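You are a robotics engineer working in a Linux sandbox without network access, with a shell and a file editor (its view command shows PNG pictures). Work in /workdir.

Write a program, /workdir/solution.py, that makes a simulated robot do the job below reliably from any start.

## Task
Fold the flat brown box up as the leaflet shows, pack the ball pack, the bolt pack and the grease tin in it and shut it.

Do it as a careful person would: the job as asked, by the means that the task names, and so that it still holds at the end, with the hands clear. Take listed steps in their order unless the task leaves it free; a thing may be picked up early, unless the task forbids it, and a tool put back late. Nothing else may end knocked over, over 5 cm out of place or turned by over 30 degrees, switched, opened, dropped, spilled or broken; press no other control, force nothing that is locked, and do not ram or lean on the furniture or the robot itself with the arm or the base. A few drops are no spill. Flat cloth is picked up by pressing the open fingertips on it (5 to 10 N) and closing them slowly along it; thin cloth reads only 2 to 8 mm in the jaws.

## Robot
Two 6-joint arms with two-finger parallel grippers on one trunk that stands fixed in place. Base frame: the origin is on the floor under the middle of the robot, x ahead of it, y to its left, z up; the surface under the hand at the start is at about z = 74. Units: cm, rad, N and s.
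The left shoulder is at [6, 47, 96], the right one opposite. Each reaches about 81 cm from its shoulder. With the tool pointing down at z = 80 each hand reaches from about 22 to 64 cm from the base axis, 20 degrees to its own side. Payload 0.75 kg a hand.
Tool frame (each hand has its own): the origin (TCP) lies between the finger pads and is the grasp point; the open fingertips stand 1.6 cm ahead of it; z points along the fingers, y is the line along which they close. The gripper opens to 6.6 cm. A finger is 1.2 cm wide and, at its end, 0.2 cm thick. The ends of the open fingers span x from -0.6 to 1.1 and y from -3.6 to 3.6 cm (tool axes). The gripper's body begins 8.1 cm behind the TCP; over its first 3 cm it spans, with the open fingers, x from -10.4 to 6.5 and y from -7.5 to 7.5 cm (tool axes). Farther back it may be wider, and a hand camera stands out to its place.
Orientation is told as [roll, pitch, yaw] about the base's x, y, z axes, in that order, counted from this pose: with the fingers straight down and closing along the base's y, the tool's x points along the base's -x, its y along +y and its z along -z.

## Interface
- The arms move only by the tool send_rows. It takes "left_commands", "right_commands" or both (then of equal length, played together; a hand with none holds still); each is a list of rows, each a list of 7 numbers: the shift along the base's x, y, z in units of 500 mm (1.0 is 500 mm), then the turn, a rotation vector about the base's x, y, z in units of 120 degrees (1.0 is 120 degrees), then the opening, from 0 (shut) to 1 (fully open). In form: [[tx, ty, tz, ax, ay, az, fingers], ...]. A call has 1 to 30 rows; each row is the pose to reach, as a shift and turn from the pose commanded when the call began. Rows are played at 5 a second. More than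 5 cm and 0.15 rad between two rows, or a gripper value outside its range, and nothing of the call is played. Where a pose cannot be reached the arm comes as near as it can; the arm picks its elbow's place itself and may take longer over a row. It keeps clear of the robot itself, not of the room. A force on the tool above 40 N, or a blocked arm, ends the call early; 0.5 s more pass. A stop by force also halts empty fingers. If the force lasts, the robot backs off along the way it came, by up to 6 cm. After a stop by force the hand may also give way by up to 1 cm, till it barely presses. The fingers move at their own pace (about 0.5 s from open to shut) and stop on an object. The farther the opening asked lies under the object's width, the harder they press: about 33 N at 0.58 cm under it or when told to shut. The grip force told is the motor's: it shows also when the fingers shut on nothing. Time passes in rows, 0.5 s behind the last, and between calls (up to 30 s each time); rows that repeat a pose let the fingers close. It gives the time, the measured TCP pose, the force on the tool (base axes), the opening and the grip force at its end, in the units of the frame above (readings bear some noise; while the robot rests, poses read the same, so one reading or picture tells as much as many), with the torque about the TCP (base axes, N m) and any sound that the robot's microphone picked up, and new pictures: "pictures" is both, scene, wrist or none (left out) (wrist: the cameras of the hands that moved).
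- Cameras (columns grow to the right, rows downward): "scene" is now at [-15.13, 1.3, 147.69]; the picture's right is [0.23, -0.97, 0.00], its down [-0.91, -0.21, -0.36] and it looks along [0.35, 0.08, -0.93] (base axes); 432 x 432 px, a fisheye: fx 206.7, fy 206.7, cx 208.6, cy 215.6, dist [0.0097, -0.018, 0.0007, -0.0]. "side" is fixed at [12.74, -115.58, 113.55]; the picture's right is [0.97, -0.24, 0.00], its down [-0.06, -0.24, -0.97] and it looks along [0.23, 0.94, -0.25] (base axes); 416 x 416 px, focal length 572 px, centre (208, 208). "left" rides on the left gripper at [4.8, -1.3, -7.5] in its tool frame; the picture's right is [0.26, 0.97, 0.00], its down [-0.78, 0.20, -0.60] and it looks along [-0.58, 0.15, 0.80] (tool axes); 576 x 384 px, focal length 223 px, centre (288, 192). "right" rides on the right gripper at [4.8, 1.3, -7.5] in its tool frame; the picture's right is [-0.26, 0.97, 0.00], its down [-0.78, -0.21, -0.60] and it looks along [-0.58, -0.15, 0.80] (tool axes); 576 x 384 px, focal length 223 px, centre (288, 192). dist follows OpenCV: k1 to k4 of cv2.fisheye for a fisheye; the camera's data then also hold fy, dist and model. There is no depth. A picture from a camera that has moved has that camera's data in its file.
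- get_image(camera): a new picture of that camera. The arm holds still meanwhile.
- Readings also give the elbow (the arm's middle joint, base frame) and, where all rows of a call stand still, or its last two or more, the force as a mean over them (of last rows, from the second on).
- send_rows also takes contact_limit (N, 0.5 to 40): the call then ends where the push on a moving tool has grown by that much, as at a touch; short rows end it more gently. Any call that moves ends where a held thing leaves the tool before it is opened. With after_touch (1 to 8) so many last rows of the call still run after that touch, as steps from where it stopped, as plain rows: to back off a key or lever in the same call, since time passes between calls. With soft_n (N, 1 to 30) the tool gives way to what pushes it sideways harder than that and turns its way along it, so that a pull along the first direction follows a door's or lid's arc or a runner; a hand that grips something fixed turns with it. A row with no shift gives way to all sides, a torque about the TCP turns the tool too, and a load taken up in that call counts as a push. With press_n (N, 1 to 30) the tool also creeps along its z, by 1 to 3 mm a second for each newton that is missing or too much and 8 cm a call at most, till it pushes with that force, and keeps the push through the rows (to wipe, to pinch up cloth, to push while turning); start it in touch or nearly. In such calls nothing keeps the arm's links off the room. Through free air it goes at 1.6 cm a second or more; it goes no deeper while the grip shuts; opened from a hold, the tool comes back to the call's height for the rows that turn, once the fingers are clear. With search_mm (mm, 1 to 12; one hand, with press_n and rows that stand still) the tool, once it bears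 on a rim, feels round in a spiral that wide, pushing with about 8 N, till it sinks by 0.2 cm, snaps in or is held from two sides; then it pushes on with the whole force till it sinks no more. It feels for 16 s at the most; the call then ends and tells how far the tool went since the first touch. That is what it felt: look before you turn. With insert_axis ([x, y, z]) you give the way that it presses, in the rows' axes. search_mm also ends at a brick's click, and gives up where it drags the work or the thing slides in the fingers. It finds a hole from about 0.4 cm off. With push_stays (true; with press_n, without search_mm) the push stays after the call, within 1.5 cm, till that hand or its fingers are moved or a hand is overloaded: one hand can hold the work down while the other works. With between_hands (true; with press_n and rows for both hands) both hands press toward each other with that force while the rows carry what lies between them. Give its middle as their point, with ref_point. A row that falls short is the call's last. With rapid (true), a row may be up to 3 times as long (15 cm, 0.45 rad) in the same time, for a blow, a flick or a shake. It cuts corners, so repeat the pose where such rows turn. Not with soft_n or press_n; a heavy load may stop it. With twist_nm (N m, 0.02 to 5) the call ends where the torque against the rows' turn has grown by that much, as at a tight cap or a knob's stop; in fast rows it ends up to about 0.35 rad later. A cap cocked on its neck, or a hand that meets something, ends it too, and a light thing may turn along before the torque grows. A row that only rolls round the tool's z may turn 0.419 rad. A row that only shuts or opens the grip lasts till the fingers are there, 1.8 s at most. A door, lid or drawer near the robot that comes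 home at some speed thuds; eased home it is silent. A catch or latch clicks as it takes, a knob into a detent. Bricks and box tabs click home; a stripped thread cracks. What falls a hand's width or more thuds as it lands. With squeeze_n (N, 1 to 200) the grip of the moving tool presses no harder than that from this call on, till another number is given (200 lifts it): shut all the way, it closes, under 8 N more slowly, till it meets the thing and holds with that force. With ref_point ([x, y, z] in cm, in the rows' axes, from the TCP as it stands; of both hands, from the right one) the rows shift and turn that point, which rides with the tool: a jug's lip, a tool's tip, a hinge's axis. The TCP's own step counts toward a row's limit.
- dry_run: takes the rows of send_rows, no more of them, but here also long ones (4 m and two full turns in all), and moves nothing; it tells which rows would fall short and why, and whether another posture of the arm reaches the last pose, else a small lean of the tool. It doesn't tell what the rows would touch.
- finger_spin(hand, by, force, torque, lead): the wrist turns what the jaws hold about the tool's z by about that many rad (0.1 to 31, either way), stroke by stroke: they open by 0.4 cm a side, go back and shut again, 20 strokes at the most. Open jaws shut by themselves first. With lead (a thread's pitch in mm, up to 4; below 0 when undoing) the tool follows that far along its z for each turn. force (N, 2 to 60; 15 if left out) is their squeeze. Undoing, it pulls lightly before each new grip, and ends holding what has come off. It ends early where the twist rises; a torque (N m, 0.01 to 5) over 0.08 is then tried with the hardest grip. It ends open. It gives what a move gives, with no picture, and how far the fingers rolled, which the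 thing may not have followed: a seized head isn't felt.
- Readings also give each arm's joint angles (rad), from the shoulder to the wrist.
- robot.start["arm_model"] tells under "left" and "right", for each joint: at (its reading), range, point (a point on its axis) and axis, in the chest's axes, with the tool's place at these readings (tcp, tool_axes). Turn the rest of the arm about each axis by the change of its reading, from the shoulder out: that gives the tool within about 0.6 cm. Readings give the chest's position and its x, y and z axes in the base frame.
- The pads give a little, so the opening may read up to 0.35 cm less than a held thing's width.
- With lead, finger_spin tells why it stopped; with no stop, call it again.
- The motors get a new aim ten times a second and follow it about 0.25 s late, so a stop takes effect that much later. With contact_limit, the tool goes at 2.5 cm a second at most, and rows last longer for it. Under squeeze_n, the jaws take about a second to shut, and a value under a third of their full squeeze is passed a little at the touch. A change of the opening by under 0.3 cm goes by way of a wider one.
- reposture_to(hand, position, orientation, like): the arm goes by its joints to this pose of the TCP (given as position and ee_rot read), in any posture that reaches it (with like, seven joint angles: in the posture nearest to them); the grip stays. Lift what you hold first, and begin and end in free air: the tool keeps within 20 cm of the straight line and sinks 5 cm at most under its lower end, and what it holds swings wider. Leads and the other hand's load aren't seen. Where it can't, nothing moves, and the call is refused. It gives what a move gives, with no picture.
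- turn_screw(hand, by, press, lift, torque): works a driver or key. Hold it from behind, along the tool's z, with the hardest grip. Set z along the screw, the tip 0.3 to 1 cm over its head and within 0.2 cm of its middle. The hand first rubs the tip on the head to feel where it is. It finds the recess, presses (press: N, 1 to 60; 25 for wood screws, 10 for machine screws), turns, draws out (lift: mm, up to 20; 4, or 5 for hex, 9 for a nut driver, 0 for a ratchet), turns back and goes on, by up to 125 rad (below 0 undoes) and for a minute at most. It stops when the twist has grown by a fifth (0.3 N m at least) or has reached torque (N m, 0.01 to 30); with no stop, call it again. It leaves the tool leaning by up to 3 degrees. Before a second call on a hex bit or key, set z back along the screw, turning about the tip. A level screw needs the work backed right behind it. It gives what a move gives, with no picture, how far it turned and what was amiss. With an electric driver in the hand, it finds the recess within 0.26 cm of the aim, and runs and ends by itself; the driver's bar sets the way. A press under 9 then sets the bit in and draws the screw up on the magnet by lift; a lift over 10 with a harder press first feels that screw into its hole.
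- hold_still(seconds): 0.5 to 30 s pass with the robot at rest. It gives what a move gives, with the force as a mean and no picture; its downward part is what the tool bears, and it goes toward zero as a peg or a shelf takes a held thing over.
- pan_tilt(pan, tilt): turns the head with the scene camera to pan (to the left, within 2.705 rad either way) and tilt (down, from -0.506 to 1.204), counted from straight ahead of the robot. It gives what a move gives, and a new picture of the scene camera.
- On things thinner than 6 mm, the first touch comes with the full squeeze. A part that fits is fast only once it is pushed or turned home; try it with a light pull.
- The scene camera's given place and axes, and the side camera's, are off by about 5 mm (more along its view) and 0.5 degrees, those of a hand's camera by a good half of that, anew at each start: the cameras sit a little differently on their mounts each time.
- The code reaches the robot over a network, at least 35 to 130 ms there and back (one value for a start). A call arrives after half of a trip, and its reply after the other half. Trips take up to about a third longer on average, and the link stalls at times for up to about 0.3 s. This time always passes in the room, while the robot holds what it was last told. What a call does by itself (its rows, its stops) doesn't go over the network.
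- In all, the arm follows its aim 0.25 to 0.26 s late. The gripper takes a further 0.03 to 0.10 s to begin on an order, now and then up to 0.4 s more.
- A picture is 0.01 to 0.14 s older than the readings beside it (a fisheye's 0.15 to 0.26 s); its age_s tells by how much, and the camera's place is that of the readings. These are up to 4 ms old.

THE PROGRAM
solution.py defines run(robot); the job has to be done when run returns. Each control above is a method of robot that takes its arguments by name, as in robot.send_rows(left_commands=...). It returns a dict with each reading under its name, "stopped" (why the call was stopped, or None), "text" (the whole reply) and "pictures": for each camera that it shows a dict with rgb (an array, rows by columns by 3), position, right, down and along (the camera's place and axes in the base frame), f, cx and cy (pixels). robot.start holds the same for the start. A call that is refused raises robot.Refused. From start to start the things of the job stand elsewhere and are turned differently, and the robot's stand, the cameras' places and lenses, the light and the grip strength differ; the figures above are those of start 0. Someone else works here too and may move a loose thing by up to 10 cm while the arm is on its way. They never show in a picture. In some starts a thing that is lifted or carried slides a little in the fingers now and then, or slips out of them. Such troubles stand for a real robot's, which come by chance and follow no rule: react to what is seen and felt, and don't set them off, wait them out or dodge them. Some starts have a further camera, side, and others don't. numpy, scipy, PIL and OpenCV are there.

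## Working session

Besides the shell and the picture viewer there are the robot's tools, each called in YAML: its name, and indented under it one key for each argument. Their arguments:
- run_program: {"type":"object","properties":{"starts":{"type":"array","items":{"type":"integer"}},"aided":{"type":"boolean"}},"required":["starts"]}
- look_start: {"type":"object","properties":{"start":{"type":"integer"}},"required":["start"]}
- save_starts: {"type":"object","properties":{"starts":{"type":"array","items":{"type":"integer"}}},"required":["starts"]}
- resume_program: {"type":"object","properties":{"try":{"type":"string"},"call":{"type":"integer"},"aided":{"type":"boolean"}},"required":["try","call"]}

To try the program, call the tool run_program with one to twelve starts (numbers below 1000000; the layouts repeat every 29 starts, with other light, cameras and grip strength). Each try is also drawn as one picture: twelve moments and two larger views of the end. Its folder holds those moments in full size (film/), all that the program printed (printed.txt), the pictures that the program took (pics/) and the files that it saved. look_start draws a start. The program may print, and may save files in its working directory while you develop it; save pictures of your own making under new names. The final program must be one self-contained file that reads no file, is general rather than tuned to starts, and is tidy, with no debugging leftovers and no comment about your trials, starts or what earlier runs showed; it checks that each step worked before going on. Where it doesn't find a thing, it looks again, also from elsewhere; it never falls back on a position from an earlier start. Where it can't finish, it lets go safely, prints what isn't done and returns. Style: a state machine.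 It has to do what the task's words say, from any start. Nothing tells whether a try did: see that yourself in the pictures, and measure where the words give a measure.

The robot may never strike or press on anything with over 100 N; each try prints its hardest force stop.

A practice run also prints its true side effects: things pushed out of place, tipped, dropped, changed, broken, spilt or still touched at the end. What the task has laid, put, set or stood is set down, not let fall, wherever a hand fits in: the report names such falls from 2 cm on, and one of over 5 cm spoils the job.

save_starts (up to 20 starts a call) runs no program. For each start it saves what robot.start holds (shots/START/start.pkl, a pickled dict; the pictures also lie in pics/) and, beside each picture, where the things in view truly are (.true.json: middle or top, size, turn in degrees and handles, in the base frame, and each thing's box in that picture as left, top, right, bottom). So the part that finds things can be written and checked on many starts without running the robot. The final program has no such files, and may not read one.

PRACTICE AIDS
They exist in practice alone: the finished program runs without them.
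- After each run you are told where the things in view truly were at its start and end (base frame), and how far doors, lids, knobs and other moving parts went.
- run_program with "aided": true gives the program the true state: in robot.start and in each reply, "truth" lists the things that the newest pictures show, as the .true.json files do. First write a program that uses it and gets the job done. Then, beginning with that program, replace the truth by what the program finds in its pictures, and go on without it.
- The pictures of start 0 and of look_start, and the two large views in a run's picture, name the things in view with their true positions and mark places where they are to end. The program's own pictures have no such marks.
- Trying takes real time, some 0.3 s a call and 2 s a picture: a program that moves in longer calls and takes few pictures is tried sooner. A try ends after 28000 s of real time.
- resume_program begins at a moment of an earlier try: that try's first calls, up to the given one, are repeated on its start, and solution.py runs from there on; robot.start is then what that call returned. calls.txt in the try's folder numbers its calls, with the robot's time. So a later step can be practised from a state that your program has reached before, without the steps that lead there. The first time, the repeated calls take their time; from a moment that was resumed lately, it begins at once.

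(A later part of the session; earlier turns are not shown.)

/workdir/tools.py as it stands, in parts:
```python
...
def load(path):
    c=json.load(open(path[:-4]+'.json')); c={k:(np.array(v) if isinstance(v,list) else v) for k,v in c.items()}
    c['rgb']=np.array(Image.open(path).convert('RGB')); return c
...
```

```bash
cd /workdir && cat src/b_arm.py && cat src/c_track.py
```

```text
# ---------------------------------------------------------------- the arms

UPPER_ARM, FOREARM, HAND = vec(6, 0, 30), vec(0, 0, 30), vec(0, 0, 20)
TOOL_DOWN = np.diag([-1.0, 1.0, -1.0])
TIP = vec(0.38, 0, 1.55)  # between the fingertips, tool frame
OPEN = 6.6
FRICTION_LAG = vec(0.0048, 0.0095, 0.0072, 0.0015, 0.0015, 0.003)  # rad
SAG = vec(0, 0.005, 0.001, 0, 0.004, 0)  # rad per N m of the hand's weight
STIFFNESS = vec(80, 250, 200, 25, 120, 25)  # N m per rad


class Goal:
    """Where a hand's fingertips are to be, how wide, and the force they are to exert."""

    def __init__(self, tip, rotation, width, push=(0, 0, 0)):
        self.tip, self.rotation, self.width, self.push = vec(*tip), rotation, width, vec(*push)

    def toward(self, other, part):
        rotation = matrix(part * rotvec(other.rotation @ self.rotation.T)) @ self.rotation
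        return Goal(self.tip + part * (other.tip - self.tip), rotation,
                    self.width + part * (other.width - self.width), self.push + part * (other.push - self.push))


class Arm:
    """Turns goals into rows, making up for the joints' offsets, friction, sag and softness."""

    def __init__(self, name, reading):
        self.name = name
        self.side = 1 if name == "left" else -1
        self.offsets, self.stretch = np.zeros(6), np.zeros(3)
        self.read(reading)
        self.restart()

    def forward(self, q):
        """TCP, tool axes, Jacobian and joint places."""
        roll = -self.side * Z
        point, rotation, axes, points = vec(6, 47 * self.side, 96), np.eye(3), [], []
        for axis, angle, link in zip((roll, Y, Y, roll, Y, roll), q, (0 * Z, UPPER_ARM, FOREARM, 0 * Z, 0 * Z, HAND)):
            axes.append(rotation @ axis)
            points.append(point)
            rotation = rotation @ spin(axis, angle)
            point = point + rotation @ link
        axes, points = np.array(axes), np.array(points)
        return point, rotation, np.vstack([np.cross(axes, point - points).T, axes.T]), points

    def inverse(self, point, rotation, q):
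        scale = vec(1, 1, 1, 20, 20, 20)
        for _ in range(25):
            at, axes, jacobian, _ = self.forward(q)
            error = scale * np.r_[point - at, rotvec(rotation @ axes.T)]
            if np.linalg.norm(error) < 0.003:
                break
            jacobian = scale[:, None] * jacobian
            step = np.linalg.solve(jacobian.T @ jacobian + 0.5 * np.eye(6), jacobian.T @ error)
            q = q + step * min(1, 0.3 / max(np.abs(step).max(), 1e-9))
            q[2] = max(q[2], 0.3)
        return q

    def read(self, reading):
        self.position = vec(*reading[self.name + "_position"])
        self.axes = Rotation.from_euler("xyz", reading[self.name + "_ee_rot"]).as_matrix() @ TOOL_DOWN
        self.width = reading[self.name + "_grip_width"]
        self.force = vec(*reading[self.name + "_ft_force"])
        self.q = self.inverse(self.position, self.axes, np.delete(reading[self.name + "_joint angles"], 2))

    def restart(self):
        """Takes the command to be where the arm stands."""
        self.command = (self.position, self.axes)
        self.wanted, self.lead, self.bias = self.q, np.zeros(6), np.zeros(6)
        self.goal = Goal(*self.true_tip(), min(self.width, OPEN))
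        self.bias = -self.forward(self.q)[2] @ self.give(self.q, vec(0, 0, 0))[0]

    def true_tip(self):
        point, rotation = self.forward(self.q + self.offsets)[:2]
        return point + rotation @ (self.stretch + TIP), rotation

    def give(self, q, push):
        """How far the joints sink under the hand's weight, and yield to a push of the fingertips."""
        _, rotation, jacobian, _ = self.forward(q)

        def torque(lever, force):
            return jacobian.T @ np.r_[force, np.cross(rotation @ lever, force)] / 100

        return SAG * torque(-12 * Z, -9 * Z), -torque(TIP, push) / STIFFNESS

    def rows(self, goals):
        """The rows for these goals, from the present command."""
        origin, axes = self.command
        rows = []
        for goal in goals:
            true = self.inverse(goal.tip - goal.rotation @ (self.stretch + TIP), goal.rotation, self.wanted + self.offsets)
            q = true - self.offsets
            self.lead = np.clip(self.lead + 2.5 * (q - self.wanted), -FRICTION_LAG, FRICTION_LAG)
            self.wanted, self.goal = q, goal
            point, rotation, jacobian, _ = self.forward(q)
            twist = jacobian @ (self.lead - sum(self.give(q, goal.push))) - self.bias
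            self.command = (point + twist[:3], matrix(twist[3:]) @ rotation)
            shift, swing = self.command[0] - origin, rotvec(self.command[1] @ axes.T)
            rows.append([float(v) for v in (*shift / 50, *swing / np.radians(120), np.clip(goal.width / OPEN, 0, 1))])
        return rows

    def learn(self, gain=0.8):
        """After a move through free air: takes up what is left between the wanted and the read pose."""
        point, rotation = self.forward(self.wanted)[:2]
        self.bias = self.bias + gain * np.r_[self.position - point, rotvec(self.axes @ rotation.T)]

    def spheres(self):
        """Balls that cover the arm, as rows of x, y, z and radius."""
        point, rotation, _, joints = self.forward(self.q + self.offsets)
        chain = [(joints[1], joints[2], 5.0), (joints[2], joints[4], 4.5), (joints[4], point - 10 * rotation[:, 2], 4.5)]
        balls = [(*(a + (b - a) * t), radius) for a, b, radius in chain for t in np.linspace(0, 1, 8)]
        half = self.width / 2
        parts = [(0, y, -8.5, 3.2) for y in (-6, -3, 0, 3, 6)] + [(-8.5, 0, -12, 3.8), (-5, 0, -13, 2.5), (5, 0, -8, 2.5)]
        parts += [(0.2, s * (half + out), z, radius) for s in (-1, 1)
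                  for out, z, radius in ((0.2, 0.8, 1.1), (0.6, -0.8, 1.7), (1.1, -2.6, 2.4), (1.5, -4.8, 3.2))]
        return np.array(balls + [(*(point + rotation @ (self.stretch + part[:3])), part[3]) for part in np.array(parts)])


# ---------------------------------------------------------------- seeing the box

class Camera:
    """A picture with its camera's place."""

    def __init__(self, picture):
        self.picture = picture
        self.eye = vec(*picture["position"])
        self.axes = np.column_stack([picture[key] for key in ("right", "down", "along")])
        self.f = picture["f"]

    def move(self, pivot, rotation, shift):
        self.eye, self.axes = pivot + rotation @ (self.eye - pivot) + shift, rotation @ self.axes

    def project(self, points):
        """Pixel columns and rows, counted from the middle of the first pixel."""
        local, p = (points - self.eye) @ self.axes, self.picture
        if p.get("model") == "fisheye":
            radius = np.maximum(np.hypot(local[..., 0], local[..., 1]), 1e-9)
            angle = np.arctan2(radius, local[..., 2])
            scale = angle * np.polyval([*p["dist"][::-1], 1], angle ** 2) / radius
        else:
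            scale = 1 / np.maximum(local[..., 2], 0.05)
        return local[..., :2] * scale[..., None] * (p["f"], p.get("fy", p["f"])) + (p["cx"] - 0.5, p["cy"] - 0.5)

    def plan_view(self, xs, ys, height):
        """The picture as it would look from above on a level plane; rows go with x, columns with y."""
        points = np.stack(np.broadcast_arrays(xs[:, None], ys[None], height), -1)
        pixels = self.project(points).astype(np.float32)
        return cv2.remap(self.picture["rgb"], pixels[..., 0], pixels[..., 1], cv2.INTER_LINEAR)


def brownness(rgb):
    rgb = rgb.astype(np.float32) + 10
    return np.log(rgb[..., 0] / rgb[..., 2])


class View:
    """A picture's feature maps, with the state of the arms when it was taken."""

    def __init__(self, name, picture, arms):
        self.name, self.picture = name, picture
        smooth = cv2.GaussianBlur(picture["rgb"].astype(np.float32), (0, 0), 0.6)
        self.brown, self.light = brownness(smooth), np.log(smooth.mean(2) + 10)
        self.covered = np.zeros(self.brown.shape, np.uint8)
        self.blockers = np.vstack([arm.spheres() for hand, arm in arms.items() if hand != name])
        if name in arms:
            arm = self.arm = arms[name]
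            self.q, self.width = arm.q, arm.width
            self.cover_fingers()

    def cover_fingers(self):
        camera = Camera(self.picture)
        point, rotation = self.arm.forward(self.q)[:2]
        for s in (-1, 1):
            corners = vec(*[(x, s * (self.width / 2 + y), z) for x, y, z in FINGER])
            hull = cv2.convexHull(np.clip(camera.project(point + corners @ rotation.T), -3000, 3000).astype(np.int32))
            cv2.fillConvexPoly(self.covered, hull, 1)
        self.covered = cv2.dilate(self.covered, np.ones((15, 15), np.uint8))

    def profiles(self, image, pixels, normals, offsets, order=1, outside=np.nan):
        at = pixels[:, None] + offsets[None, :, None] * normals[:, None]
        return map_coordinates(image, [at[..., 1], at[..., 0]], order=order, cval=outside)

    def steps(self, image, pixels, normals, reach):
        """How much the image falls across each normal, at offsets within the reach; NaN where it is covered."""
        offsets = np.arange(-reach - 1.5, reach + 1.6, 0.5)
        values = self.profiles(image, pixels, normals, offsets)
        values[self.profiles(self.covered, pixels, normals, offsets, 0, 1) > 0] = np.nan
        return values[:, :-6] - values[:, 6:], offsets[3:-3]


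FINGER = [(x, y, z) for z, xs, ys in ((1.55, (-0.15, 0.9), (0, 0.15)), (-3.0, (-2.2, 2.2), (0.3, 2.35)),
                                      (-4.7, (-2.9, 2.9), (0.4, 2.7))) for x in xs for y in ys]
FINGER_EDGES = [((0.88, 0, 1.55), (-0.12, 0, 1.55)), ((-0.12, 0, 1.55), (-0.77, 0.1, 0.05)),
                ((0.88, 0.1, 1.55), (1.18, 0.83, 0.05))]


def peaks(strength, offsets):
    """The place and height of each profile's highest peak."""
    strength = np.nan_to_num(strength)
    best, height = strength.argmax(1), strength.max(1)
    near = np.abs(np.arange(len(offsets)) - best[:, None]) < 5
    weight = np.clip(strength - 0.5 * height[:, None], 0, None) * near
    inside = (best > 0) & (best < len(offsets) - 1)
    return (weight * offsets).sum(1) / np.maximum(weight.sum(1), 1e-9), height * inside


class Tracker:
    """Kalman filter over the box's place and creases and the errors of the arms and cameras."""

    PLACE, ANGLES, SCENE, JITTER = slice(0, 3), slice(3, 17), slice(17, 23), slice(47, 53)
    JOINTS = {"left": slice(23, 29), "right": slice(35, 41)}
    STRETCH = {"left": slice(29, 32), "right": slice(41, 44)}
    MOUNT = {"left": slice(32, 35), "right": slice(44, 47)}

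    def __init__(self, arms):
        self.arms = arms
        self.x = np.zeros(53)
        arm = [0.02, 0.015, 0.015, 0.05, 0.04, 0.04] + [0.15, 0.15, 0.4] + [0.3] * 3
        self.cov = np.diag(np.square([2, 2, 0.1] + [0.002] * 14 + [0.5] * 3 + [0.01] * 3 + 2 * arm + [0.1] * 6))

    @property
    def origin(self):
        return vec(self.x[0], self.x[1], TABLE)

    @property
    def axes(self):
        return spin(Z, self.x[2])

    def angle(self, crease):
        return np.degrees(self.x[3 + CREASES.index(crease)])

    def poses(self):
        return panel_poses(self.x[self.PLACE], self.x[self.ANGLES])

    def reset(self, index, value, spread):
        self.x[index] = value
        self.cov[index, :] = self.cov[:, index] = 0
        self.cov[index, index] = spread ** 2

    def expect(self, crease, degrees, spread):
        self.reset(3 + CREASES.index(crease), np.radians(degrees), np.radians(spread))

    def loosen(self, shift, degrees):
        """The box may have moved by about that much."""
        self.cov[self.PLACE, self.PLACE] += np.diag(np.square([shift, shift, np.radians(degrees)]))

    def camera(self, view):
        """The view's camera at its true place, and the twist (about the origin) that each state gives it."""
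        camera, x = Camera(view.picture), self.x
        twists = np.zeros((len(x), 6))

        def free(part, pivot):
            camera.move(pivot, matrix(x[part][3:]), x[part][:3])
            twists[part] = np.block([[np.eye(3), np.zeros((3, 3))], [np.cross(pivot, np.eye(3)), np.eye(3)]])

        if view.name == "scene":
            free(self.SCENE, camera.eye)
            return camera, twists
        hand = view.name
        read, read_axes = view.arm.forward(view.q)[:2]
        true, axes, jacobian, joints = view.arm.forward(view.q + x[self.JOINTS[hand]])
        camera.move(read, axes @ read_axes.T, true - read + axes @ (x[self.STRETCH[hand]] + x[self.MOUNT[hand]]))
        twists[self.JOINTS[hand]] = np.c_[np.cross(joints, jacobian[3:].T), jacobian[3:].T]
        twists[self.STRETCH[hand], :3] = twists[self.MOUNT[hand], :3] = axes.T
        free(self.JITTER, true)
        return camera, twists

    def edges(self, view, camera, poses):
        """The card's edges that the camera can see: points, panels, pixels, outward normals, and whether card lies behind."""
        rotations, shifts = poses[0][EDGE_PANELS], poses[1][EDGE_PANELS]
        points = np.einsum("nij,nj->ni", rotations, EDGE_POINTS) + shifts
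        outward, face = np.einsum("nij,nj->ni", rotations, EDGE_NORMALS), rotations[:, :, 2]
        distance = np.linalg.norm(points - camera.eye, axis=1, keepdims=True)
        sight = (points - camera.eye) / distance
        across = unit(np.cross(np.cross(face, outward), sight))
        across *= np.sign((across * outward).sum(1, keepdims=True))
        seen = np.abs((face * sight).sum(1)) > 0.12
        seen &= first_card(poses, camera.eye, points - 0.05 * outward) > 1 - 0.5 / distance[:, 0]
        points = points + face * np.sign((across * face).sum(1, keepdims=True)) * CARD / 2
        beyond = first_card(poses, camera.eye, points + across * np.maximum(3 * distance / camera.f, 0.3))
        seen &= beyond > 1 + 1.0 / distance[:, 0]
        balls = view.blockers[:, :3] - camera.eye
        along = np.clip(sight @ balls.T, 0, distance)
        seen &= ((balls ** 2).sum(1) - 2 * along * (sight @ balls.T) + along ** 2 > view.blockers[:, 3] ** 2).all(1)
        pixels = camera.project(points)
        seen &= ((pixels > 2) & (pixels < vec(*view.brown.shape[::-1]) - 3)).all(1)
        tangent = camera.project(points + 0.05 * np.cross(face, outward)) - pixels
        normals = unit(tangent[:, ::-1] * (1, -1))
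        normals *= np.sign((normals * (camera.project(points + 0.05 * across) - pixels)).sum(1, keepdims=True))
        return points[seen], EDGE_PANELS[seen], pixels[seen], normals[seen], np.isfinite(beyond[seen])

    def sensitivity(self, camera, twists, poses, points, panels, normals):
        """Pixels that each edge point moves along its normal, per unit of each state."""
        pixels = camera.project(points)
        slope = np.stack([((camera.project(points + 0.01 * e) - pixels) * normals).sum(1) / 0.01 for e in np.eye(3)], 1)
        twists = -twists
        twists[0, :3], twists[1, :3], twists[2] = X, Y, np.r_[np.cross(self.origin, Z), Z]
        for k, name in enumerate(CREASES, 1):
            axis, point = poses[0][k] @ PANELS[name][2], poses[0][k] @ vec(*PANELS[name][1], 0) + poses[1][k]
            twists[2 + k] = np.r_[np.cross(point, axis), axis]
        rates = np.c_[slope, np.cross(points, slope)] @ twists.T
        rates[:, self.ANGLES] *= CARRIES[panels]
        return rates, np.linalg.norm(slope, axis=1)

    def update(self, view):
        """Fits the model to the card's outline. Returns the share of the expected outline that was found, and its count."""
        for k, spread in zip(range(47, 53), [0.1] * 3 + [0.005] * 3):
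            self.reset(k, 0, spread)
        prior, precision = self.x.copy(), np.linalg.inv(self.cov)
        cov, share, count = self.cov, 0.0, 0
        for shrink in (1, 0.7, 0.45, 0.3, 0.18, 0.1, 0, 0):
            (camera, twists), poses = self.camera(view), self.poses()
            points, panels, pixels, normals, on_card = self.edges(view, camera, poses)
            points, panels, pixels, normals = (a[~on_card] for a in (points, panels, pixels, normals))
            if len(points) < 10:
                break
            rates, scale = self.sensitivity(camera, twists, poses, points, panels, normals)
            reach = np.clip(3 * shrink * np.sqrt(((rates @ self.cov) * rates).sum(1)), 2 + 0.2 * scale, 45)
            steps, offsets = view.steps(view.brown, pixels, normals, np.ceil(reach.max()))
            shown = np.isfinite(steps[:, len(offsets) // 2])
            miss, height = peaks(steps * np.clip(1.5 - np.abs(offsets) / reach[:, None], 0, 1), offsets)
            found = shown & (height > 0.12)
            noise = np.hypot(0.5, 0.12 * scale)
            tolerance = np.maximum(noise, reach / 4)
            state = self.x
            for _ in range(5):
                residual = miss - rates @ (state - self.x)
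                weight = found / (1 + (residual / tolerance) ** 2) ** 2 / (2 * np.hypot(noise, shrink * reach / 4)) ** 2
                cov = np.linalg.inv(precision + rates.T @ (weight[:, None] * rates))
                state = prior + cov @ rates.T @ (weight * (miss + rates @ (self.x - prior)))
            self.x = state
            count = int((found & (np.abs(residual) < 2 * noise)).sum())
            share = count / max(shown.sum(), 1)
        if share < 0.5 or count < 20:
            self.x = prior
        else:
            self.cov = (cov + cov.T) / 2
        for hand, arm in self.arms.items():
            arm.offsets, arm.stretch = self.x[self.JOINTS[hand]].copy(), self.x[self.STRETCH[hand]].copy()
        return share, count

    def find_mount(self, view):
        """Finds how a hand's camera sits on its mount from where the open fingertips show."""
        point, rotation = view.arm.forward(view.q)[:2]
        ends = vec(*[[(x, s * (view.width / 2 + y), z) for x, y, z in edge] for s in (-1, 1) for edge in FINGER_EDGES])
        parts = np.linspace(0.2, 0.8, 7)[:, None, None]
        points = (ends[:, 0] + parts * (ends[:, 1] - ends[:, 0])).reshape(-1, 3)
        tangents = np.tile(ends[:, 1] - ends[:, 0], (len(parts), 1))
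        middles = np.c_[np.full(len(points), 0.3), np.sign(points[:, 1]) * (view.width / 2 + 0.4), np.zeros(len(points))]
        camera, shift = Camera(view.picture), np.zeros(3)

        def pixels(local):
            return camera.project(point + (local - shift) @ rotation.T)

        for reach in (14, 8, 4, 3):
            at = pixels(points)
            normals = unit((pixels(points + 0.05 * tangents) - at)[:, ::-1] * (1, -1))
            normals *= np.sign((normals * (at - pixels(middles))).sum(1, keepdims=True))
            offsets = np.arange(-reach - 1, reach + 1.1, 0.5)
            values = np.exp(view.profiles(view.light, at, normals, offsets))
            miss, height = peaks(values[:, 4:] - values[:, :-4], offsets[2:-2])
            rates = np.stack([((pixels(points - 0.01 * e) - at) * normals).sum(1) / 0.01 for e in np.eye(3)], 1)
            step = np.zeros(3)
            for _ in range(5):
                weight = (height > 15) / (1 + ((miss - rates @ step) / (reach / 3)) ** 2)
                step = np.linalg.solve(rates.T @ (weight[:, None] * rates) + 10 * np.eye(3), rates.T @ (weight * miss) - 10 * shift)
            shift = shift + step
        self.debug = miss - rates @ step
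        if np.mean((height > 15) & (np.abs(miss) < 1.5)) < 0.6:
            return False
        for k, value in enumerate(shift):
            self.reset(self.MOUNT[view.name].start + k, value, 0.05)
        return True

    def find_blank(self, view):
        """Searches the table for the flat blank. Returns how well it matches, from 0 to 1."""
        cell, span = 0.5, 36
        xs, ys = np.arange(25 - span, 60 + span, cell), np.arange(-35 - span, 20 + span, cell)
        plan = self.camera(view)[0].plan_view(xs, ys, TABLE + CARD)
        brown = brownness(plan)
        table = (xs[:, None] > 25) & (xs[:, None] < 65) & (np.abs(ys + 10) < 40) & (plan.max(2) > 70)
        low, high = np.percentile(brown[table], (25, 88))
        evidence = np.clip((brown - (low + high) / 2) / (high - low + 1e-6) * 4, -1, 1) * (plan.max(2) > 70) * (xs[:, None] > 23)
        best = (-1, None)
        for yaw in np.radians(np.arange(-180, 180, 4)):
            shape = np.zeros((int(2 * span / cell) + 1,) * 2, np.float32)
            for outline in OUTLINES:
                corners = ((outline @ spin(Z, yaw).T)[:, 1::-1] + span) / cell
                cv2.fillConvexPoly(shape, np.round(corners).astype(np.int32), 1)
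            shape = 2 * shape - cv2.dilate(shape, np.ones((9, 9), np.uint8))
            _, score, _, (column, row) = cv2.minMaxLoc(cv2.matchTemplate(evidence.astype(np.float32), shape, cv2.TM_CCORR))
            score /= np.abs(shape).sum()
            if score > best[0]:
                best = (score, (xs[row] + span, ys[column] + span, yaw))
        self.x[self.PLACE] = best[1]
        self.loosen(1.0, 3)
        return best[0]
```

```bash
cd /workdir && cat dev/base.py && cat dev/mk.py && cat dev/t1.py && cat sheet.py && ls runs runs/009* && cat solution.py | tail -60
```

```text
import numpy as np, json
from scipy.spatial.transform import Rotation as Rot
HANDS=('left','right')
DOWN=np.diag([-1.,1.,-1.])
A=np.array
def unit(v): v=A(v,float); return v/np.linalg.norm(v)
def tool(z,y):
    z=unit(z); y=A(y,float); y=unit(y-(y@z)*z); return np.column_stack([np.cross(y,z),y,z])
def rot(axis,deg): return Rot.from_rotvec(unit(axis)*np.radians(deg)).as_matrix()
LOG=open('log.txt','a')
def log(*a): print(*a,file=LOG,flush=True)
def f2(v,n=2): return '['+' '.join(f'{x:.{n}f}' for x in v)+']'
SHORT={'back wall':'back','right back ear':'Rbe','left back ear':'Lbe','right front ear':'Rfe','left front ear':'Lfe','right side':'Rs','left side':'Ls','lid':'lid','right lid wing':'Rw','left lid wing':'Lw','front wall':'front','wall top':'top','inner wall':'inner','lid flap':'flap'}
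class Rig:
    def __init__(s,robot,saved=None):
        s.robot=robot; s.n=0; s.truth={}; s.O=np.zeros(3); s.B=np.eye(3)
        s.take(robot.start)
        s.cmd={h:(s.pos(h),s.ori(h),min(1,s.r[h+'_grip_width']/6.6)) for h in HANDS}
        if saved:
            s.cmd={h:(A(c[0]),Rot.from_rotvec(c[1]).as_matrix(),c[2]) for h,c in saved['cmd'].items()}
            s.n=saved['n']; s.O=A(saved['O']); s.B=A(saved['B'])
    def pos(s,h): return A(s.r[h+'_position'])
    def ori(s,h): return Rot.from_euler('xyz',s.r[h+'_ee_rot']).as_matrix()@DOWN
    def take(s,r):
        if 'left_position' in r: s.r=r
        if r.get('truth'):
            out=[]
            for t in r['truth']:
                n=t['name'].replace('flat brown box ',''); s.truth[n]=t
                if n in SHORT and abs(t['now'])>0.9: out.append(f"{SHORT[n]}={t['now']:.0f}")
                if n=='flat brown box': out.insert(0,f"box{t['centre']} yaw{t['yaw']} tilt{t['tilt']}")
            if r.get('pictures'): log('   T',' '.join(out))
    def frame(s):
        t=s.truth['flat brown box']; s.O=A([*t['centre'][:2],74.]); s.B=rot([0,0,1],t['yaw']-180)
    def dump(s):
        with open('state.txt','a') as f: print(json.dumps({'n':s.n,'r':{k:v for k,v in s.r.items() if k.startswith(('left_','right_','clock'))},'O':s.O.tolist(),'B':s.B.tolist(),'cmd':{h:(c[0].tolist(),Rot.from_matrix(c[1]).as_rotvec().tolist(),c[2]) for h,c in s.cmd.items()}}),file=f)
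    def look(s,cam):
        r=s.robot.get_image(camera=cam); s.n+=1; log(s.n,'look',cam); s.take(r); s.dump(); return r['pictures'][cam]
    def head(s,pan,tilt):
        r=s.robot.pan_tilt(pan=pan,tilt=tilt); s.n+=1; log(s.n,'head'); s.take(r); s.dump(); return r['pictures']['scene']
    def wait(s,t):
        r=s.robot.hold_still(seconds=t); s.n+=1; s.take(r); s.report(HANDS,'wait'); s.dump()
    def W(s,tip,R=None,g=None):
        """box-frame fingertip -> waypoint"""
        return (s.O+s.B@A(tip,float),None if R is None else s.B@R,g)
    def tip(s,h): return s.B.T@(s.pos(h)+1.6*s.ori(h)[:,2]-s.O)
    def ctip(s,h): return s.B.T@(s.cmd[h][0]+1.6*s.cmd[h][1][:,2]-s.O)
    def report(s,hs,tag):
        o=f"{s.n} t={s.r['clock']:.1f} {tag}"
        for h in hs:
            e=np.degrees(Rot.from_matrix(s.B.T@s.ori(h)@s.cmd[h][1].T@s.B).as_rotvec())
            o+=f" | {h[0]} tip{f2(s.tip(h))} d{f2(s.tip(h)-s.ctip(h))} e{f2(e,1)} F{f2(s.B.T@A(s.r[h+'_ft_force']),0)} w{s.r[h+'_grip_width']:.2f}"
        log(o)
        for l in s.r['text'].split('\n'):
            if not l.startswith(('clock','left_','right_','chest','head','left joints','right joints','truth')): log('   !',l[:300])
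    def go(s,left=None,right=None,step=3.,turn=0.13,settle=0,pics='none',tag='',**opt):
        ways={h:([w] if isinstance(w,tuple) else list(w)) for h,w in (('left',left),('right',right)) if w is not None}
        m=max(len(w) for w in ways.values())
        rows={h:[] for h in ways}
        cur={h:(s.cmd[h][0]+1.6*s.cmd[h][1][:,2],s.cmd[h][1],s.cmd[h][2]) for h in ways}
        for k in range(m):
            seg={}; n=1
            for h,w in ways.items():
                p,R,g=w[min(k,len(w)-1)]; p0,R0,g0=cur[h]
                p=p0 if p is None else p; R=R0 if R is None else R; g=g0 if g is None else g
                rv=Rot.from_matrix(R@R0.T).as_rotvec(); seg[h]=(p0,R0,g0,p,rv,g); cur[h]=(p,R,g)
                n=max(n,int(np.ceil(np.linalg.norm(p-p0)/step-1e-6)),int(np.ceil(np.linalg.norm(rv)/turn-1e-6)))
            for h,(p0,R0,g0,p,rv,g) in seg.items():
                for i in range(1,n+1):
                    R=Rot.from_rotvec(rv*i/n).as_matrix()@R0
                    rows[h].append((p0+(p-p0)*i/n-1.6*R[:,2],R,g0+(g-g0)*i/n))
        for h in rows: rows[h]+=[rows[h][-1]]*settle
        N=len(rows[h])
        for a in range(0,N,30):
            args={}
            for h in rows:
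                p0,R0,_=s.cmd[h]
                args[h+'_commands']=[[*((p-p0)/50),*(Rot.from_matrix(R@R0.T).as_rotvec()/(2*np.pi/3)),float(np.clip(g,0,1))] for p,R,g in rows[h][a:a+30]]
                args[h+'_commands']=[[float(x) for x in r] for r in args[h+'_commands']]
            last=a+30>=N
            r=s.robot.send_rows(**args,pictures=pics if last else 'none',**opt); s.n+=1
            s.r=r
            for h in rows:
                c=rows[h][a:a+30][-1]
                s.cmd[h]=(s.pos(h),s.ori(h),c[2]) if r['stopped'] else c
            s.report(HANDS if len(rows)>1 else list(rows),tag); s.take(r); s.dump()
            if r['stopped']: log('   STOP',r['stopped']); break
        return r
def lean(deg,az,ydir):
    """tool whose body leans by deg toward azimuth az (deg), closing along azimuth ydir"""
    a=np.radians(az); y=np.radians(ydir)
    return rot([-np.sin(a),np.cos(a),0],deg)@tool([0,0,-1],[np.cos(y),np.sin(y),0])
def low(p,R,g=1.0):
    """mid-tip position that puts the lower finger's tip at p"""
    y=R[:,1]*(1 if R[2,1]>0 else -1)
    return A(p,float)+3.3*g*y-0.4*R[:,0]
import sys,json
# mk.py exp.py [try call]
src=open('/workdir/dev/base.py').read()
saved=None
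if len(sys.argv)>2:
    import glob
    d=glob.glob(f'/workdir/runs/{sys.argv[2]}*')[0]
    for l in open(d+'/state.txt'):
        j=json.loads(l)
        if j['n']==int(sys.argv[3]): saved=j
    assert saved
open('/workdir/solution.py','w').write(src+f'\nSAVED={saved!r}\n'+open(sys.argv[1]).read())
import sys,pickle,time,glob,json
exec(open('/workdir/src/a_geom.py').read()+open('/workdir/src/b_arm.py').read()+open('/workdir/src/c_track.py').read())
np.set_printoptions(precision=2,suppress=True,linewidth=170)
res={'left':[],'right':[]}; M={'left':[],'right':[]}
for i in range(20):
    s=pickle.load(open(f'/workdir/shots/{i}/start.pkl','rb')); arms={h:Arm(h,s) for h in HANDS}; tr=Tracker(arms)
    t=[t for t in json.load(open(f'/workdir/shots/{i}/pics/000_scene.true.json'))['things'] if t['name']=='flat brown box'][0]
    t0=time.time(); v=View('scene',s['pictures']['scene'],arms); sc=tr.find_blank(v); u=tr.update(v); o=f"{i} {sc:.2f} {u[0]:.2f} {u[1]} {tr.x[:2]-t['centre'][:2]} {(np.degrees(tr.x[2])-t['yaw'])%360-180:.1f}"
    for h in HANDS:
        v=View(h,s['pictures'][h],arms); ok=tr.find_mount(v); res[h].append(tr.debug); M[h].append(tr.x[tr.MOUNT[h]].copy()); u=tr.update(v)
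        o+=f" | {ok} {tr.x[tr.MOUNT[h]]} {u[0]:.2f} {u[1]}"
    print(o,f'{time.time()-t0:.1f}s')
for h in HANDS: print(np.median(res[h],0).reshape(7,6).T, np.mean(M[h],0),np.std(M[h],0))
import sys,glob
from PIL import Image, ImageDraw
import numpy as np
# sheet.py run cols width name[:l,t,r,b] ...
d=glob.glob(f'/workdir/runs/{sys.argv[1]}*')[0]; cols=int(sys.argv[2]); w=int(sys.argv[3])
ims=[]
for a in sys.argv[4:]:
    n,*c=a.split(':')
    for p in sorted(glob.glob(f'{d}/pics/{n}*.png') or glob.glob(f'{d}/{n}*.png')):
        im=Image.open(p).convert('RGB')
        if c: im=im.crop(tuple(map(int,c[0].split(','))))
        if 'left' in p or 'right' in p: im=im.rotate(180)
        im=im.resize((w,int(w*im.size[1]/im.size[0])),Image.LANCZOS)
        im=Image.fromarray((255*(np.array(im)/255.)**0.75).astype(np.uint8))
        ImageDraw.Draw(im).text((3,3),p.split('/')[-1][:-4],fill=(255,255,0)); ims.append(im)
rows=[ims[i:i+cols] for i in range(0,len(ims),cols)]
H=sum(max(i.size[1] for i in r) for r in rows); W=Image.new('RGB',(cols*w,H)); y=0
for r in rows:
    for k,i in enumerate(r): W.paste(i,(k*w,y))
    y+=max(i.size[1] for i in r)
W.save('/workdir/v/o.png')
runs:
002_start0
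003_start10
004_start0
005_start10
006_start10
007_start10
008_start10
009_start10

runs/009_start10:
calls.txt
film
film.png
log.txt
pics
printed.txt
solution.py
state.txt
            if not l.startswith(('clock','left_','right_','chest','head','left joints','right joints','truth')): log('   !',l[:300])
    def go(s,left=None,right=None,step=3.,turn=0.13,settle=0,pics='none',tag='',**opt):
        ways={h:([w] if isinstance(w,tuple) else list(w)) for h,w in (('left',left),('right',right)) if w is not None}
        m=max(len(w) for w in ways.values())
        rows={h:[] for h in ways}
        cur={h:(s.cmd[h][0]+1.6*s.cmd[h][1][:,2],s.cmd[h][1],s.cmd[h][2]) for h in ways}
        for k in range(m):
            seg={}; n=1
            for h,w in ways.items():
                p,R,g=w[min(k,len(w)-1)]; p0,R0,g0=cur[h]
                p=p0 if p is None else p; R=R0 if R is None else R; g=g0 if g is None else g
                rv=Rot.from_matrix(R@R0.T).as_rotvec(); seg[h]=(p0,R0,g0,p,rv,g); cur[h]=(p,R,g)
                n=max(n,int(np.ceil(np.linalg.norm(p-p0)/step-1e-6)),int(np.ceil(np.linalg.norm(rv)/turn-1e-6)))
            for h,(p0,R0,g0,p,rv,g) in seg.items():
                for i in range(1,n+1):
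                    R=Rot.from_rotvec(rv*i/n).as_matrix()@R0
                    rows[h].append((p0+(p-p0)*i/n-1.6*R[:,2],R,g0+(g-g0)*i/n))
        for h in rows: rows[h]+=[rows[h][-1]]*settle
        N=len(rows[h])
        for a in range(0,N,30):
            args={}
            for h in rows:
                p0,R0,_=s.cmd[h]
                args[h+'_commands']=[[*((p-p0)/50),*(Rot.from_matrix(R@R0.T).as_rotvec()/(2*np.pi/3)),float(np.clip(g,0,1))] for p,R,g in rows[h][a:a+30]]
                args[h+'_commands']=[[float(x) for x in r] for r in args[h+'_commands']]
            last=a+30>=N
            r=s.robot.send_rows(**args,pictures=pics if last else 'none',**opt); s.n+=1
            s.r=r
            for h in rows:
                c=rows[h][a:a+30][-1]
                s.cmd[h]=(s.pos(h),s.ori(h),c[2]) if r['stopped'] else c
            s.report(HANDS if len(rows)>1 else list(rows),tag); s.take(r); s.dump()
            if r['stopped']: log('   STOP',r['stopped']); break
        return r
def lean(deg,az,ydir):
    """tool whose body leans by deg toward azimuth az (deg), closing along azimuth ydir"""
    a=np.radians(az); y=np.radians(ydir)
    return rot([-np.sin(a),np.cos(a),0],deg)@tool([0,0,-1],[np.cos(y),np.sin(y),0])
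def low(p,R,g=1.0):
    """mid-tip position that puts the lower finger's tip at p"""
    y=R[:,1]*(1 if R[2,1]>0 else -1)
    return A(p,float)+3.3*g*y-0.4*R[:,0]

SAVED={'n': 27, 'O': [37.7, -9.5, 74.0], 'B': [[0.9986295347545738, -0.05233595624294438, 0.0], [0.05233595624294438, 0.9986295347545738, 0.0], [0.0, 0.0, 0.9999999999999999]], 'cmd': {'left': [[39.10106306327119, -6.23190669094153, 75.38564064605511], [1.8896980496167122, 1.9568396142890212, -0.5063430663334657], 1.0], 'right': [[49.97401742616341, -14.414332904613035, 81.25757110205151], [0.07337925220719227, -2.802240586160513, -1.3667440548723835], 1.0]}}
def run(robot):
    g=Rig(robot,SAVED)
    W=g.W
    Rr=lean(52,-90,90)
    def P(a,r,x=11.6): 
        t=np.radians(a); return W(low([x,-7.8-r*np.cos(t),0.5+r*np.sin(t)],Rr),Rr)
    g.wait(20); g.look('right')
    g.go(right=[P(b,3.5) for b in range(115,10,-20)]+[P(10,3.5)],step=1.5,settle=1,pics='wrist')
    g.go(right=[W([12,-16,5]),W([6,-25,14])],left=W([2,10,14]),settle=1)
    rng=np.random.default_rng(0)
    for k in range(14):
        pl=A([rng.uniform(-6,8),rng.uniform(12,20),rng.uniform(7,14)]); pr=A([rng.uniform(-6,8),rng.uniform(-20,-12),rng.uniform(10,15)])
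        Rl=lean(rng.uniform(15,45),rng.uniform(60,150),rng.uniform(0,90)); Rr=lean(rng.uniform(5,45),rng.uniform(-150,-60),rng.uniform(90,180))
        g.go(left=W(pl,Rl),right=W(pr,Rr),step=4,turn=0.14,pics='wrist' if k<10 else 'none',settle=1)
        for j in range(2):
            g.go(left=W(pl+rng.uniform(-2,2,3)),right=W(pr+rng.uniform(-2,2,3)),step=1)
```

View /workdir/start0/pics/000_scene.png

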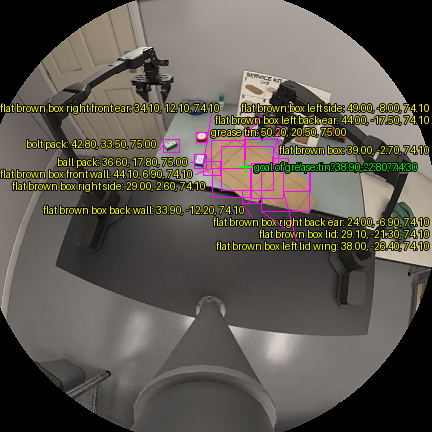

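```bash
cd /workdir && ls v pics runs/002*/pics && cat dev/e1.py dev/e2.py dev/e3.py && cat runs/006*/log.txt | cut -c1-220 | head -70; python3 -c "
import json
for t in json.load(open('shots/10/pics/000_scene.true.json'))['things']: print(t)
"
```

```text
pics:

runs/002_start0/pics:
000_left.json
000_left.png
000_right.json
000_right.png
000_scene.json
000_scene.png
000_side.json
000_side.png
001_right.json
001_right.png
002_right.json
002_right.png
003_right.json
003_right.png
005_right.json
005_right.png
006_right.json
006_right.png
007_right.json
007_right.png
009_right.json
009_right.png
010_right.json
010_right.png
011_left.json
011_left.png
011_scene.json
011_scene.png
012_left.json
012_left.png
012_scene.json
012_scene.png
013_side.json
013_side.png

v:
id_left.npy
id_right.npy
l2.png
o.png
r0.png
r001.png
r002.png
r003.png
r005.png
r006.png
r007.png
r009.png
scenes.png
def run(robot):
    g=Rig(robot,SAVED); g.frame()
    W=g.W
    g.head(-0.1,1.0)
    Rl=lean(35,90,0)
    g.go(left=[W([0,4,12],Rl,1),W([0,4,3])],right=[W([8,-22,18],lean(20,-90,0),0)],settle=2,pics='both')
    for z in [1.5,1,0.5,0,-0.5,-1]:
        g.go(left=W([0,4,z]),settle=2)
    Rr=lean(15,-90,0)
    g.go(right=[W([15.5,-5,10],Rr,0),W([15.5,-5,2.5])],settle=2,pics='both')
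    for z in [1.5,1,0.5,0]:
        g.go(right=W([15.5,-5,z]),settle=2)
    g.look('side')
    for x in [14.5,14,13.5,13]:
        g.go(right=W([x,-5,0.2]),settle=2,pics='wrist' if x==13 else 'none')
    for a in [10,20,30,45,60,75,90]:
        t=np.radians(a); r=4.5
        g.go(right=W([8.85+r*np.cos(t),-5,0.2+r*np.sin(t)]),step=0.4,settle=1,pics='wrist')
    g.look('side')
    g.go(right=W([16,-5,8]),step=2,settle=1,pics='both')
    g.wait(5); g.look('scene')
def run(robot):
    g=Rig(robot,SAVED)
    c=robot.start['pictures']['side']
    p=c['position']+32*c['along']+8*c['down']
    W=g.W
    R0=tool(c['down'],c['along'])
    g.go(right=[W([45,-45,105],None,1),W([35,-75,105],lean(0,0,45),1),W(p,R0,1)],settle=2)
    g.look('side')
    R1=tool(c['down'],c['right'])
    g.go(right=W(p,R1,1),settle=2); g.look('side')
    g.go(right=W(p,R1,0),settle=4); g.look('side')
    p2=c['position']+55*c['along']+13*c['down']
    g.go(right=W(p2,R1,1),settle=4); g.look('side')
    g.go(right=W(p2,R0,1),settle=4); g.look('side')
def run(robot):
    g=Rig(robot,SAVED); g.frame()
    W=g.W
    g.head(-0.1,1.0)
    Rl=lean(30,90,0)
    Rr=lean(52,-90,90)
    g.go(left=[W([2,2,12],Rl,1),W([2,2,3])],right=[W(low([12.5,-16,10],Rr),Rr,1),W(low([12.5,-16,2.5],Rr))],settle=2,pics='wrist')
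    g.go(left=W([2,2,0.0]),step=1,settle=1)
    for z in [1.5,1,0.5,0,-0.5]:
        g.go(right=W(low([12.5,-15.5,z],Rr)),settle=1)
    g.look('right')
    for y in [-14,-13,-12,-11]:
        g.go(right=W(low([12.5,y,-0.3],Rr)),step=0.5,settle=1,pics='wrist')
    for z in [1,2,3.5]:
        g.go(right=W(low([12.5,-11,z],Rr)),step=0.5,settle=1,pics='wrist')
    g.look('side')
   T box[37.7, -9.5, 74.1] yaw-177.0 tilt0 Lbe=25
18 look scene
   T box[37.7, -9.5, 74.1] yaw-177.0 tilt0 Lbe=25
19 t=22.4  | r tip[13.42 -11.40 5.42] d[1.82 -3.51 0.55] e[0.1 -0.6 -4.6] F[2 -10 4] w6.61
   T box[37.7, -9.5, 74.1] yaw-176.0 tilt0 Lbe=23
20 t=24.3  | r tip[11.66 -12.85 5.01] d[-0.24 0.12 0.41] e[0.7 0.3 -0.4] F[2 0 1] w6.61
   T box[37.7, -9.5, 74.1] yaw-176.0 tilt0 Lbe=7 Ls=1
21 t=27.3  | r tip[10.89 -7.73 5.23] d[-0.71 -0.61 -0.42] e[0.4 1.3 -0.6] F[-2 -2 -1] w6.61
   T box[37.7, -9.5, 74.1] yaw-176.0 tilt0 Lbe=7 Ls=1
22 t=29.1  | r tip[11.63 -11.85 5.07] d[-0.27 0.12 0.47] e[0.9 0.3 -0.5] F[2 1 2] w6.61
   T box[37.7, -9.5, 74.1] yaw-176.0 tilt0 Lbe=7 Ls=1
23 t=32.8  | r tip[10.95 -6.41 5.57] d[-0.65 -0.64 -0.38] e[0.4 1.2 -0.6] F[-3 -2 -1] w6.61
   T box[37.7, -9.5, 74.1] yaw-176.0 tilt0 Lbe=7 Ls=1
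24 t=35.0  | r tip[11.63 -11.91 5.01] d[-0.27 0.06 0.41] e[0.9 0.3 -0.6] F[2 1 0] w6.61
   T box[37.7, -9.5, 74.1] yaw-176.0 tilt0 Lbe=7 Ls=1
25 t=39.5  | r tip[10.98 -5.19 5.92] d[-0.62 -0.61 -0.11] e[0.4 0.9 -0.6] F[-4 -2 1] w6.61
   T box[37.7, -9.5, 74.1] yaw-176.0 tilt0 Lbe=7 Ls=1
26 t=41.9  | r tip[11.67 -11.88 5.04] d[-0.23 0.09 0.44] e[0.9 0.3 -0.6] F[2 1 2] w6.61
   T box[37.7, -9.5, 74.1] yaw-176.0 tilt0 Lbe=7 Ls=1
27 t=47.3  | r tip[11.04 -3.92 5.80] d[-0.56 -0.60 0.14] e[0.5 0.6 -0.5] F[-5 -2 2] w6.61
   T box[37.7, -9.6, 74.1] yaw-176.0 tilt0 Ls=1 Lbe=7
28 t=49.9  | r tip[11.73 -11.91 5.11] d[-0.17 0.06 0.51] e[0.9 0.3 -0.6] F[2 -0 1] w6.61
   T box[37.7, -9.6, 74.1] yaw-176.0 tilt0 Lbe=7 Ls=1
29 t=56.0  | r tip[11.13 -2.88 4.88] d[-0.47 -0.57 0.13] e[0.5 1.0 -0.9] F[-4 -2 2] w6.61
   T box[37.8, -9.6, 74.1] yaw-176.0 tilt0 Ls=1 Lbe=7
30 t=59.0  | r tip[11.62 -11.79 5.22] d[-0.28 0.18 0.62] e[0.9 0.1 -0.5] F[1 1 2] w6.61
   T box[37.8, -9.6, 74.1] yaw-176.0 tilt0 Lbe=7 Ls=1
31 t=79.5 wait | l tip[1.93 2.04 1.83] d[0.37 -0.35 1.83] e[-2.1 0.4 0.3] F[-1 3 15] w6.60 | r tip[11.42 -11.95 4.90] d[-0.48 0.02 0.30] e[0.9 0.6 -0.5] F[-1 -1 1] w6.61
32 look right
   T box[37.8, -9.6, 74.1] yaw-176.0 tilt0 Lbe=7 Ls=1
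{'name': 'flat brown box', 'centre': [37.2, -9.1, 74.1], 'size': [17.3, 16.3, 0.3], 'yaw': -178.0, 'tilt': 0, 'foot_top_z': [74.0, 74.3], 'box': [257, 290, 302, 338]}
{'name': 'ball pack', 'centre': [41.8, 13.8, 75.0], 'size': [5.4, 3.8, 2.0], 'yaw': -167.0, 'tilt': 0, 'foot_top_z': [74.0, 76.0], 'box': [229, 284, 239, 298]}
{'name': 'flat brown box inside', 'top': [37.2, -9.2, 74.3], 'size': [14.6, 12.6], 'yaw': -178.0}
{'name': 'bolt pack', 'centre': [51.6, 19.8, 75.0], 'size': [5.6, 3.4, 2.0], 'yaw': 133.0, 'tilt': 0, 'foot_top_z': [74.0, 76.0], 'box': [221, 267, 234, 277]}
{'name': 'grease tin', 'centre': [34.9, 24.9, 75.0], 'size': [5.4, 5.4, 2.1], 'yaw': 126.0, 'tilt': 0, 'foot_top_z': [74.0, 76.1], 'box': [198, 289, 211, 301]}
{'name': 'flat brown box right side', 'centre': [25.9, -9.4, 74.1], 'moves': 'turns', 'axis': [-0.03, 1.0, 0.0], 'pivot': [28.6, -9.3, 74.1], 'now': -0.0, 'shut_open': [90.0, 0.0], 'box': [255, 322, 298, 349]}
{'name': 'flat brown box right front ear', 'centre': [25.7, 1.4, 74.1], 'handles': [[26.0, 3.6, 74.1]], 'moves': 'turns', 'axis': [1.0, 0.03, 0.0], 'pivot': [25.7, -1.6, 74.1], 'now': -0.0, 'shut_open': [90.0, 0.0], 'box': [242, 322, 259, 338]}
{'name': 'flat brown box front wall', 'centre': [36.9, 1.7, 74.1], 'moves': 'turns', 'axis': [1.0, 0.03, 0.0], 'pivot': [37.0, -0.9, 74.1], 'now': -0.0, 'shut_open': [90.0, 0.0], 'box': [245, 289, 266, 327]}
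{'name': 'flat brown box wall top', 'centre': [36.9, 4.7, 74.1], 'moves': 'turns', 'axis': [1.0, 0.03, 0.0], 'pivot': [36.9, 4.4, 74.1], 'now': -0.0, 'shut_open': [90.0, 0.0], 'box': [244, 291, 254, 322]}
{'name': 'flat brown box inner wall', 'centre': [36.8, 7.7, 74.1], 'handles': [[36.7, 9.5, 74.1]], 'moves': 'turns', 'axis': [1.0, 0.03, 0.0], 'pivot': [36.9, 5.1, 74.1], 'now': -0.0, 'shut_open': [90.0, 0.0], 'box': [233, 288, 253, 322]}
{'name': 'flat brown box right back ear', 'centre': [26.2, -20.1, 74.1], 'handles': [[26.7, -22.4, 74.1]], 'moves': 'turns', 'axis': [-1.0, -0.03, 0.0], 'pivot': [26.1, -17.2, 74.1], 'now': 0.0, 'shut_open': [90.0, 0.0], 'box': [293, 332, 311, 348]}
{'name': 'flat brown box back wall', 'centre': [37.5, -19.9, 74.1], 'moves': 'turns', 'axis': [-1.0, -0.03, 0.0], 'pivot': [37.5, -17.2, 74.1], 'now': -0.0, 'shut_open': [90.0, 0.0], 'box': [294, 298, 315, 338]}
{'name': 'flat brown box left side', 'centre': [48.6, -8.8, 74.1], 'moves': 'turns', 'axis': [0.03, -1.0, 0.0], 'pivot': [45.9, -8.8, 74.1], 'now': -0.0, 'shut_open': [90.0, 0.0], 'box': [265, 282, 301, 304]}
{'name': 'flat brown box left front ear', 'centre': [48.2, 2.0, 74.1], 'handles': [[47.1, 4.2, 74.1]], 'moves': 'turns', 'axis': [1.0, 0.03, 0.0], 'pivot': [48.4, -0.9, 74.1], 'now': -0.0, 'shut_open': [90.0, 0.0], 'box': [254, 282, 268, 293]}
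{'name': 'masking tape', 'centre': [72.0, 24.0, 75.2], 'size': [11.2, 11.2, 2.5], 'yaw': -90.0, 'tilt': 0, 'foot_top_z': [74.0, 76.5], 'box': [222, 235, 242, 252]}
{'name': 'flat brown box left back ear', 'centre': [48.8, -19.5, 74.1], 'handles': [[47.8, -21.8, 74.1]], 'moves': 'turns', 'axis': [-1.0, -0.03, 0.0], 'pivot': [48.8, -16.6, 74.1], 'now': 0.0, 'shut_open': [90.0, 0.0], 'box': [299, 290, 313, 303]}
```

View /workdir/v/l2.png

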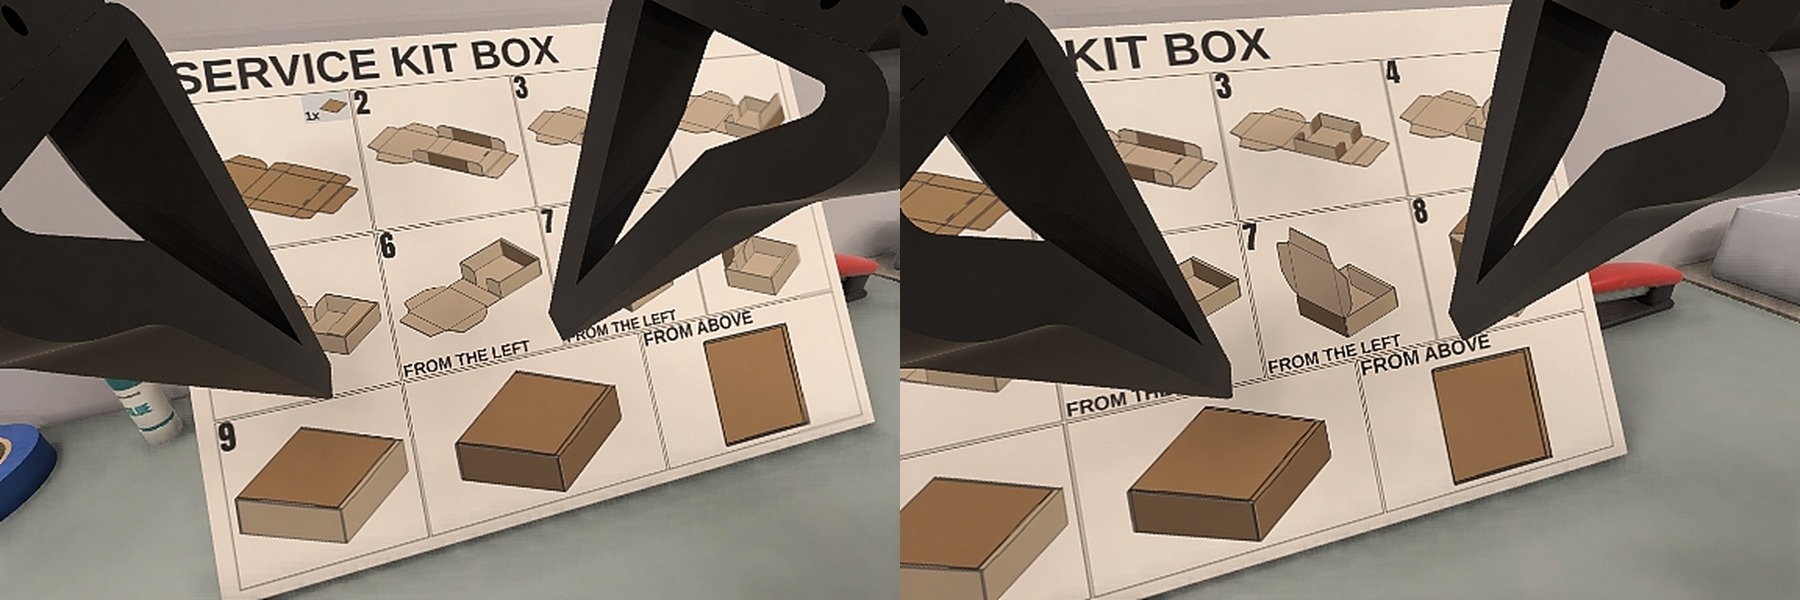

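```bash
cd /workdir && python3 -c "
import json
for t in json.load(open('shots/10/pics/000_scene.true.json'))['things'][14:]: print(t)
d=json.load(open('shots/10/pics/000_scene.true.json')); print(d.keys())
"; cat runs/009*/printed.txt | head -30; cat runs/009*/calls.txt | head -8 | cut -c1-200
```

```text
{'name': 'masking tape', 'centre': [72.0, 24.0, 75.2], 'size': [11.2, 11.2, 2.5], 'yaw': -90.0, 'tilt': 0, 'foot_top_z': [74.0, 76.5], 'box': [222, 235, 242, 252]}
{'name': 'flat brown box left back ear', 'centre': [48.8, -19.5, 74.1], 'handles': [[47.8, -21.8, 74.1]], 'moves': 'turns', 'axis': [-1.0, -0.03, 0.0], 'pivot': [48.8, -16.6, 74.1], 'now': 0.0, 'shut_open': [90.0, 0.0], 'box': [299, 290, 313, 303]}
dict_keys(['time_s', 'things'])
1 1.4 s pan_tilt
2 5.8 s send_rows
3 7.2 s send_rows
4 8.1 s send_rows
5 9.1 s send_rows
6 10.0 s send_rows
7 10.9 s send_rows
8 11.9 s send_rows
```

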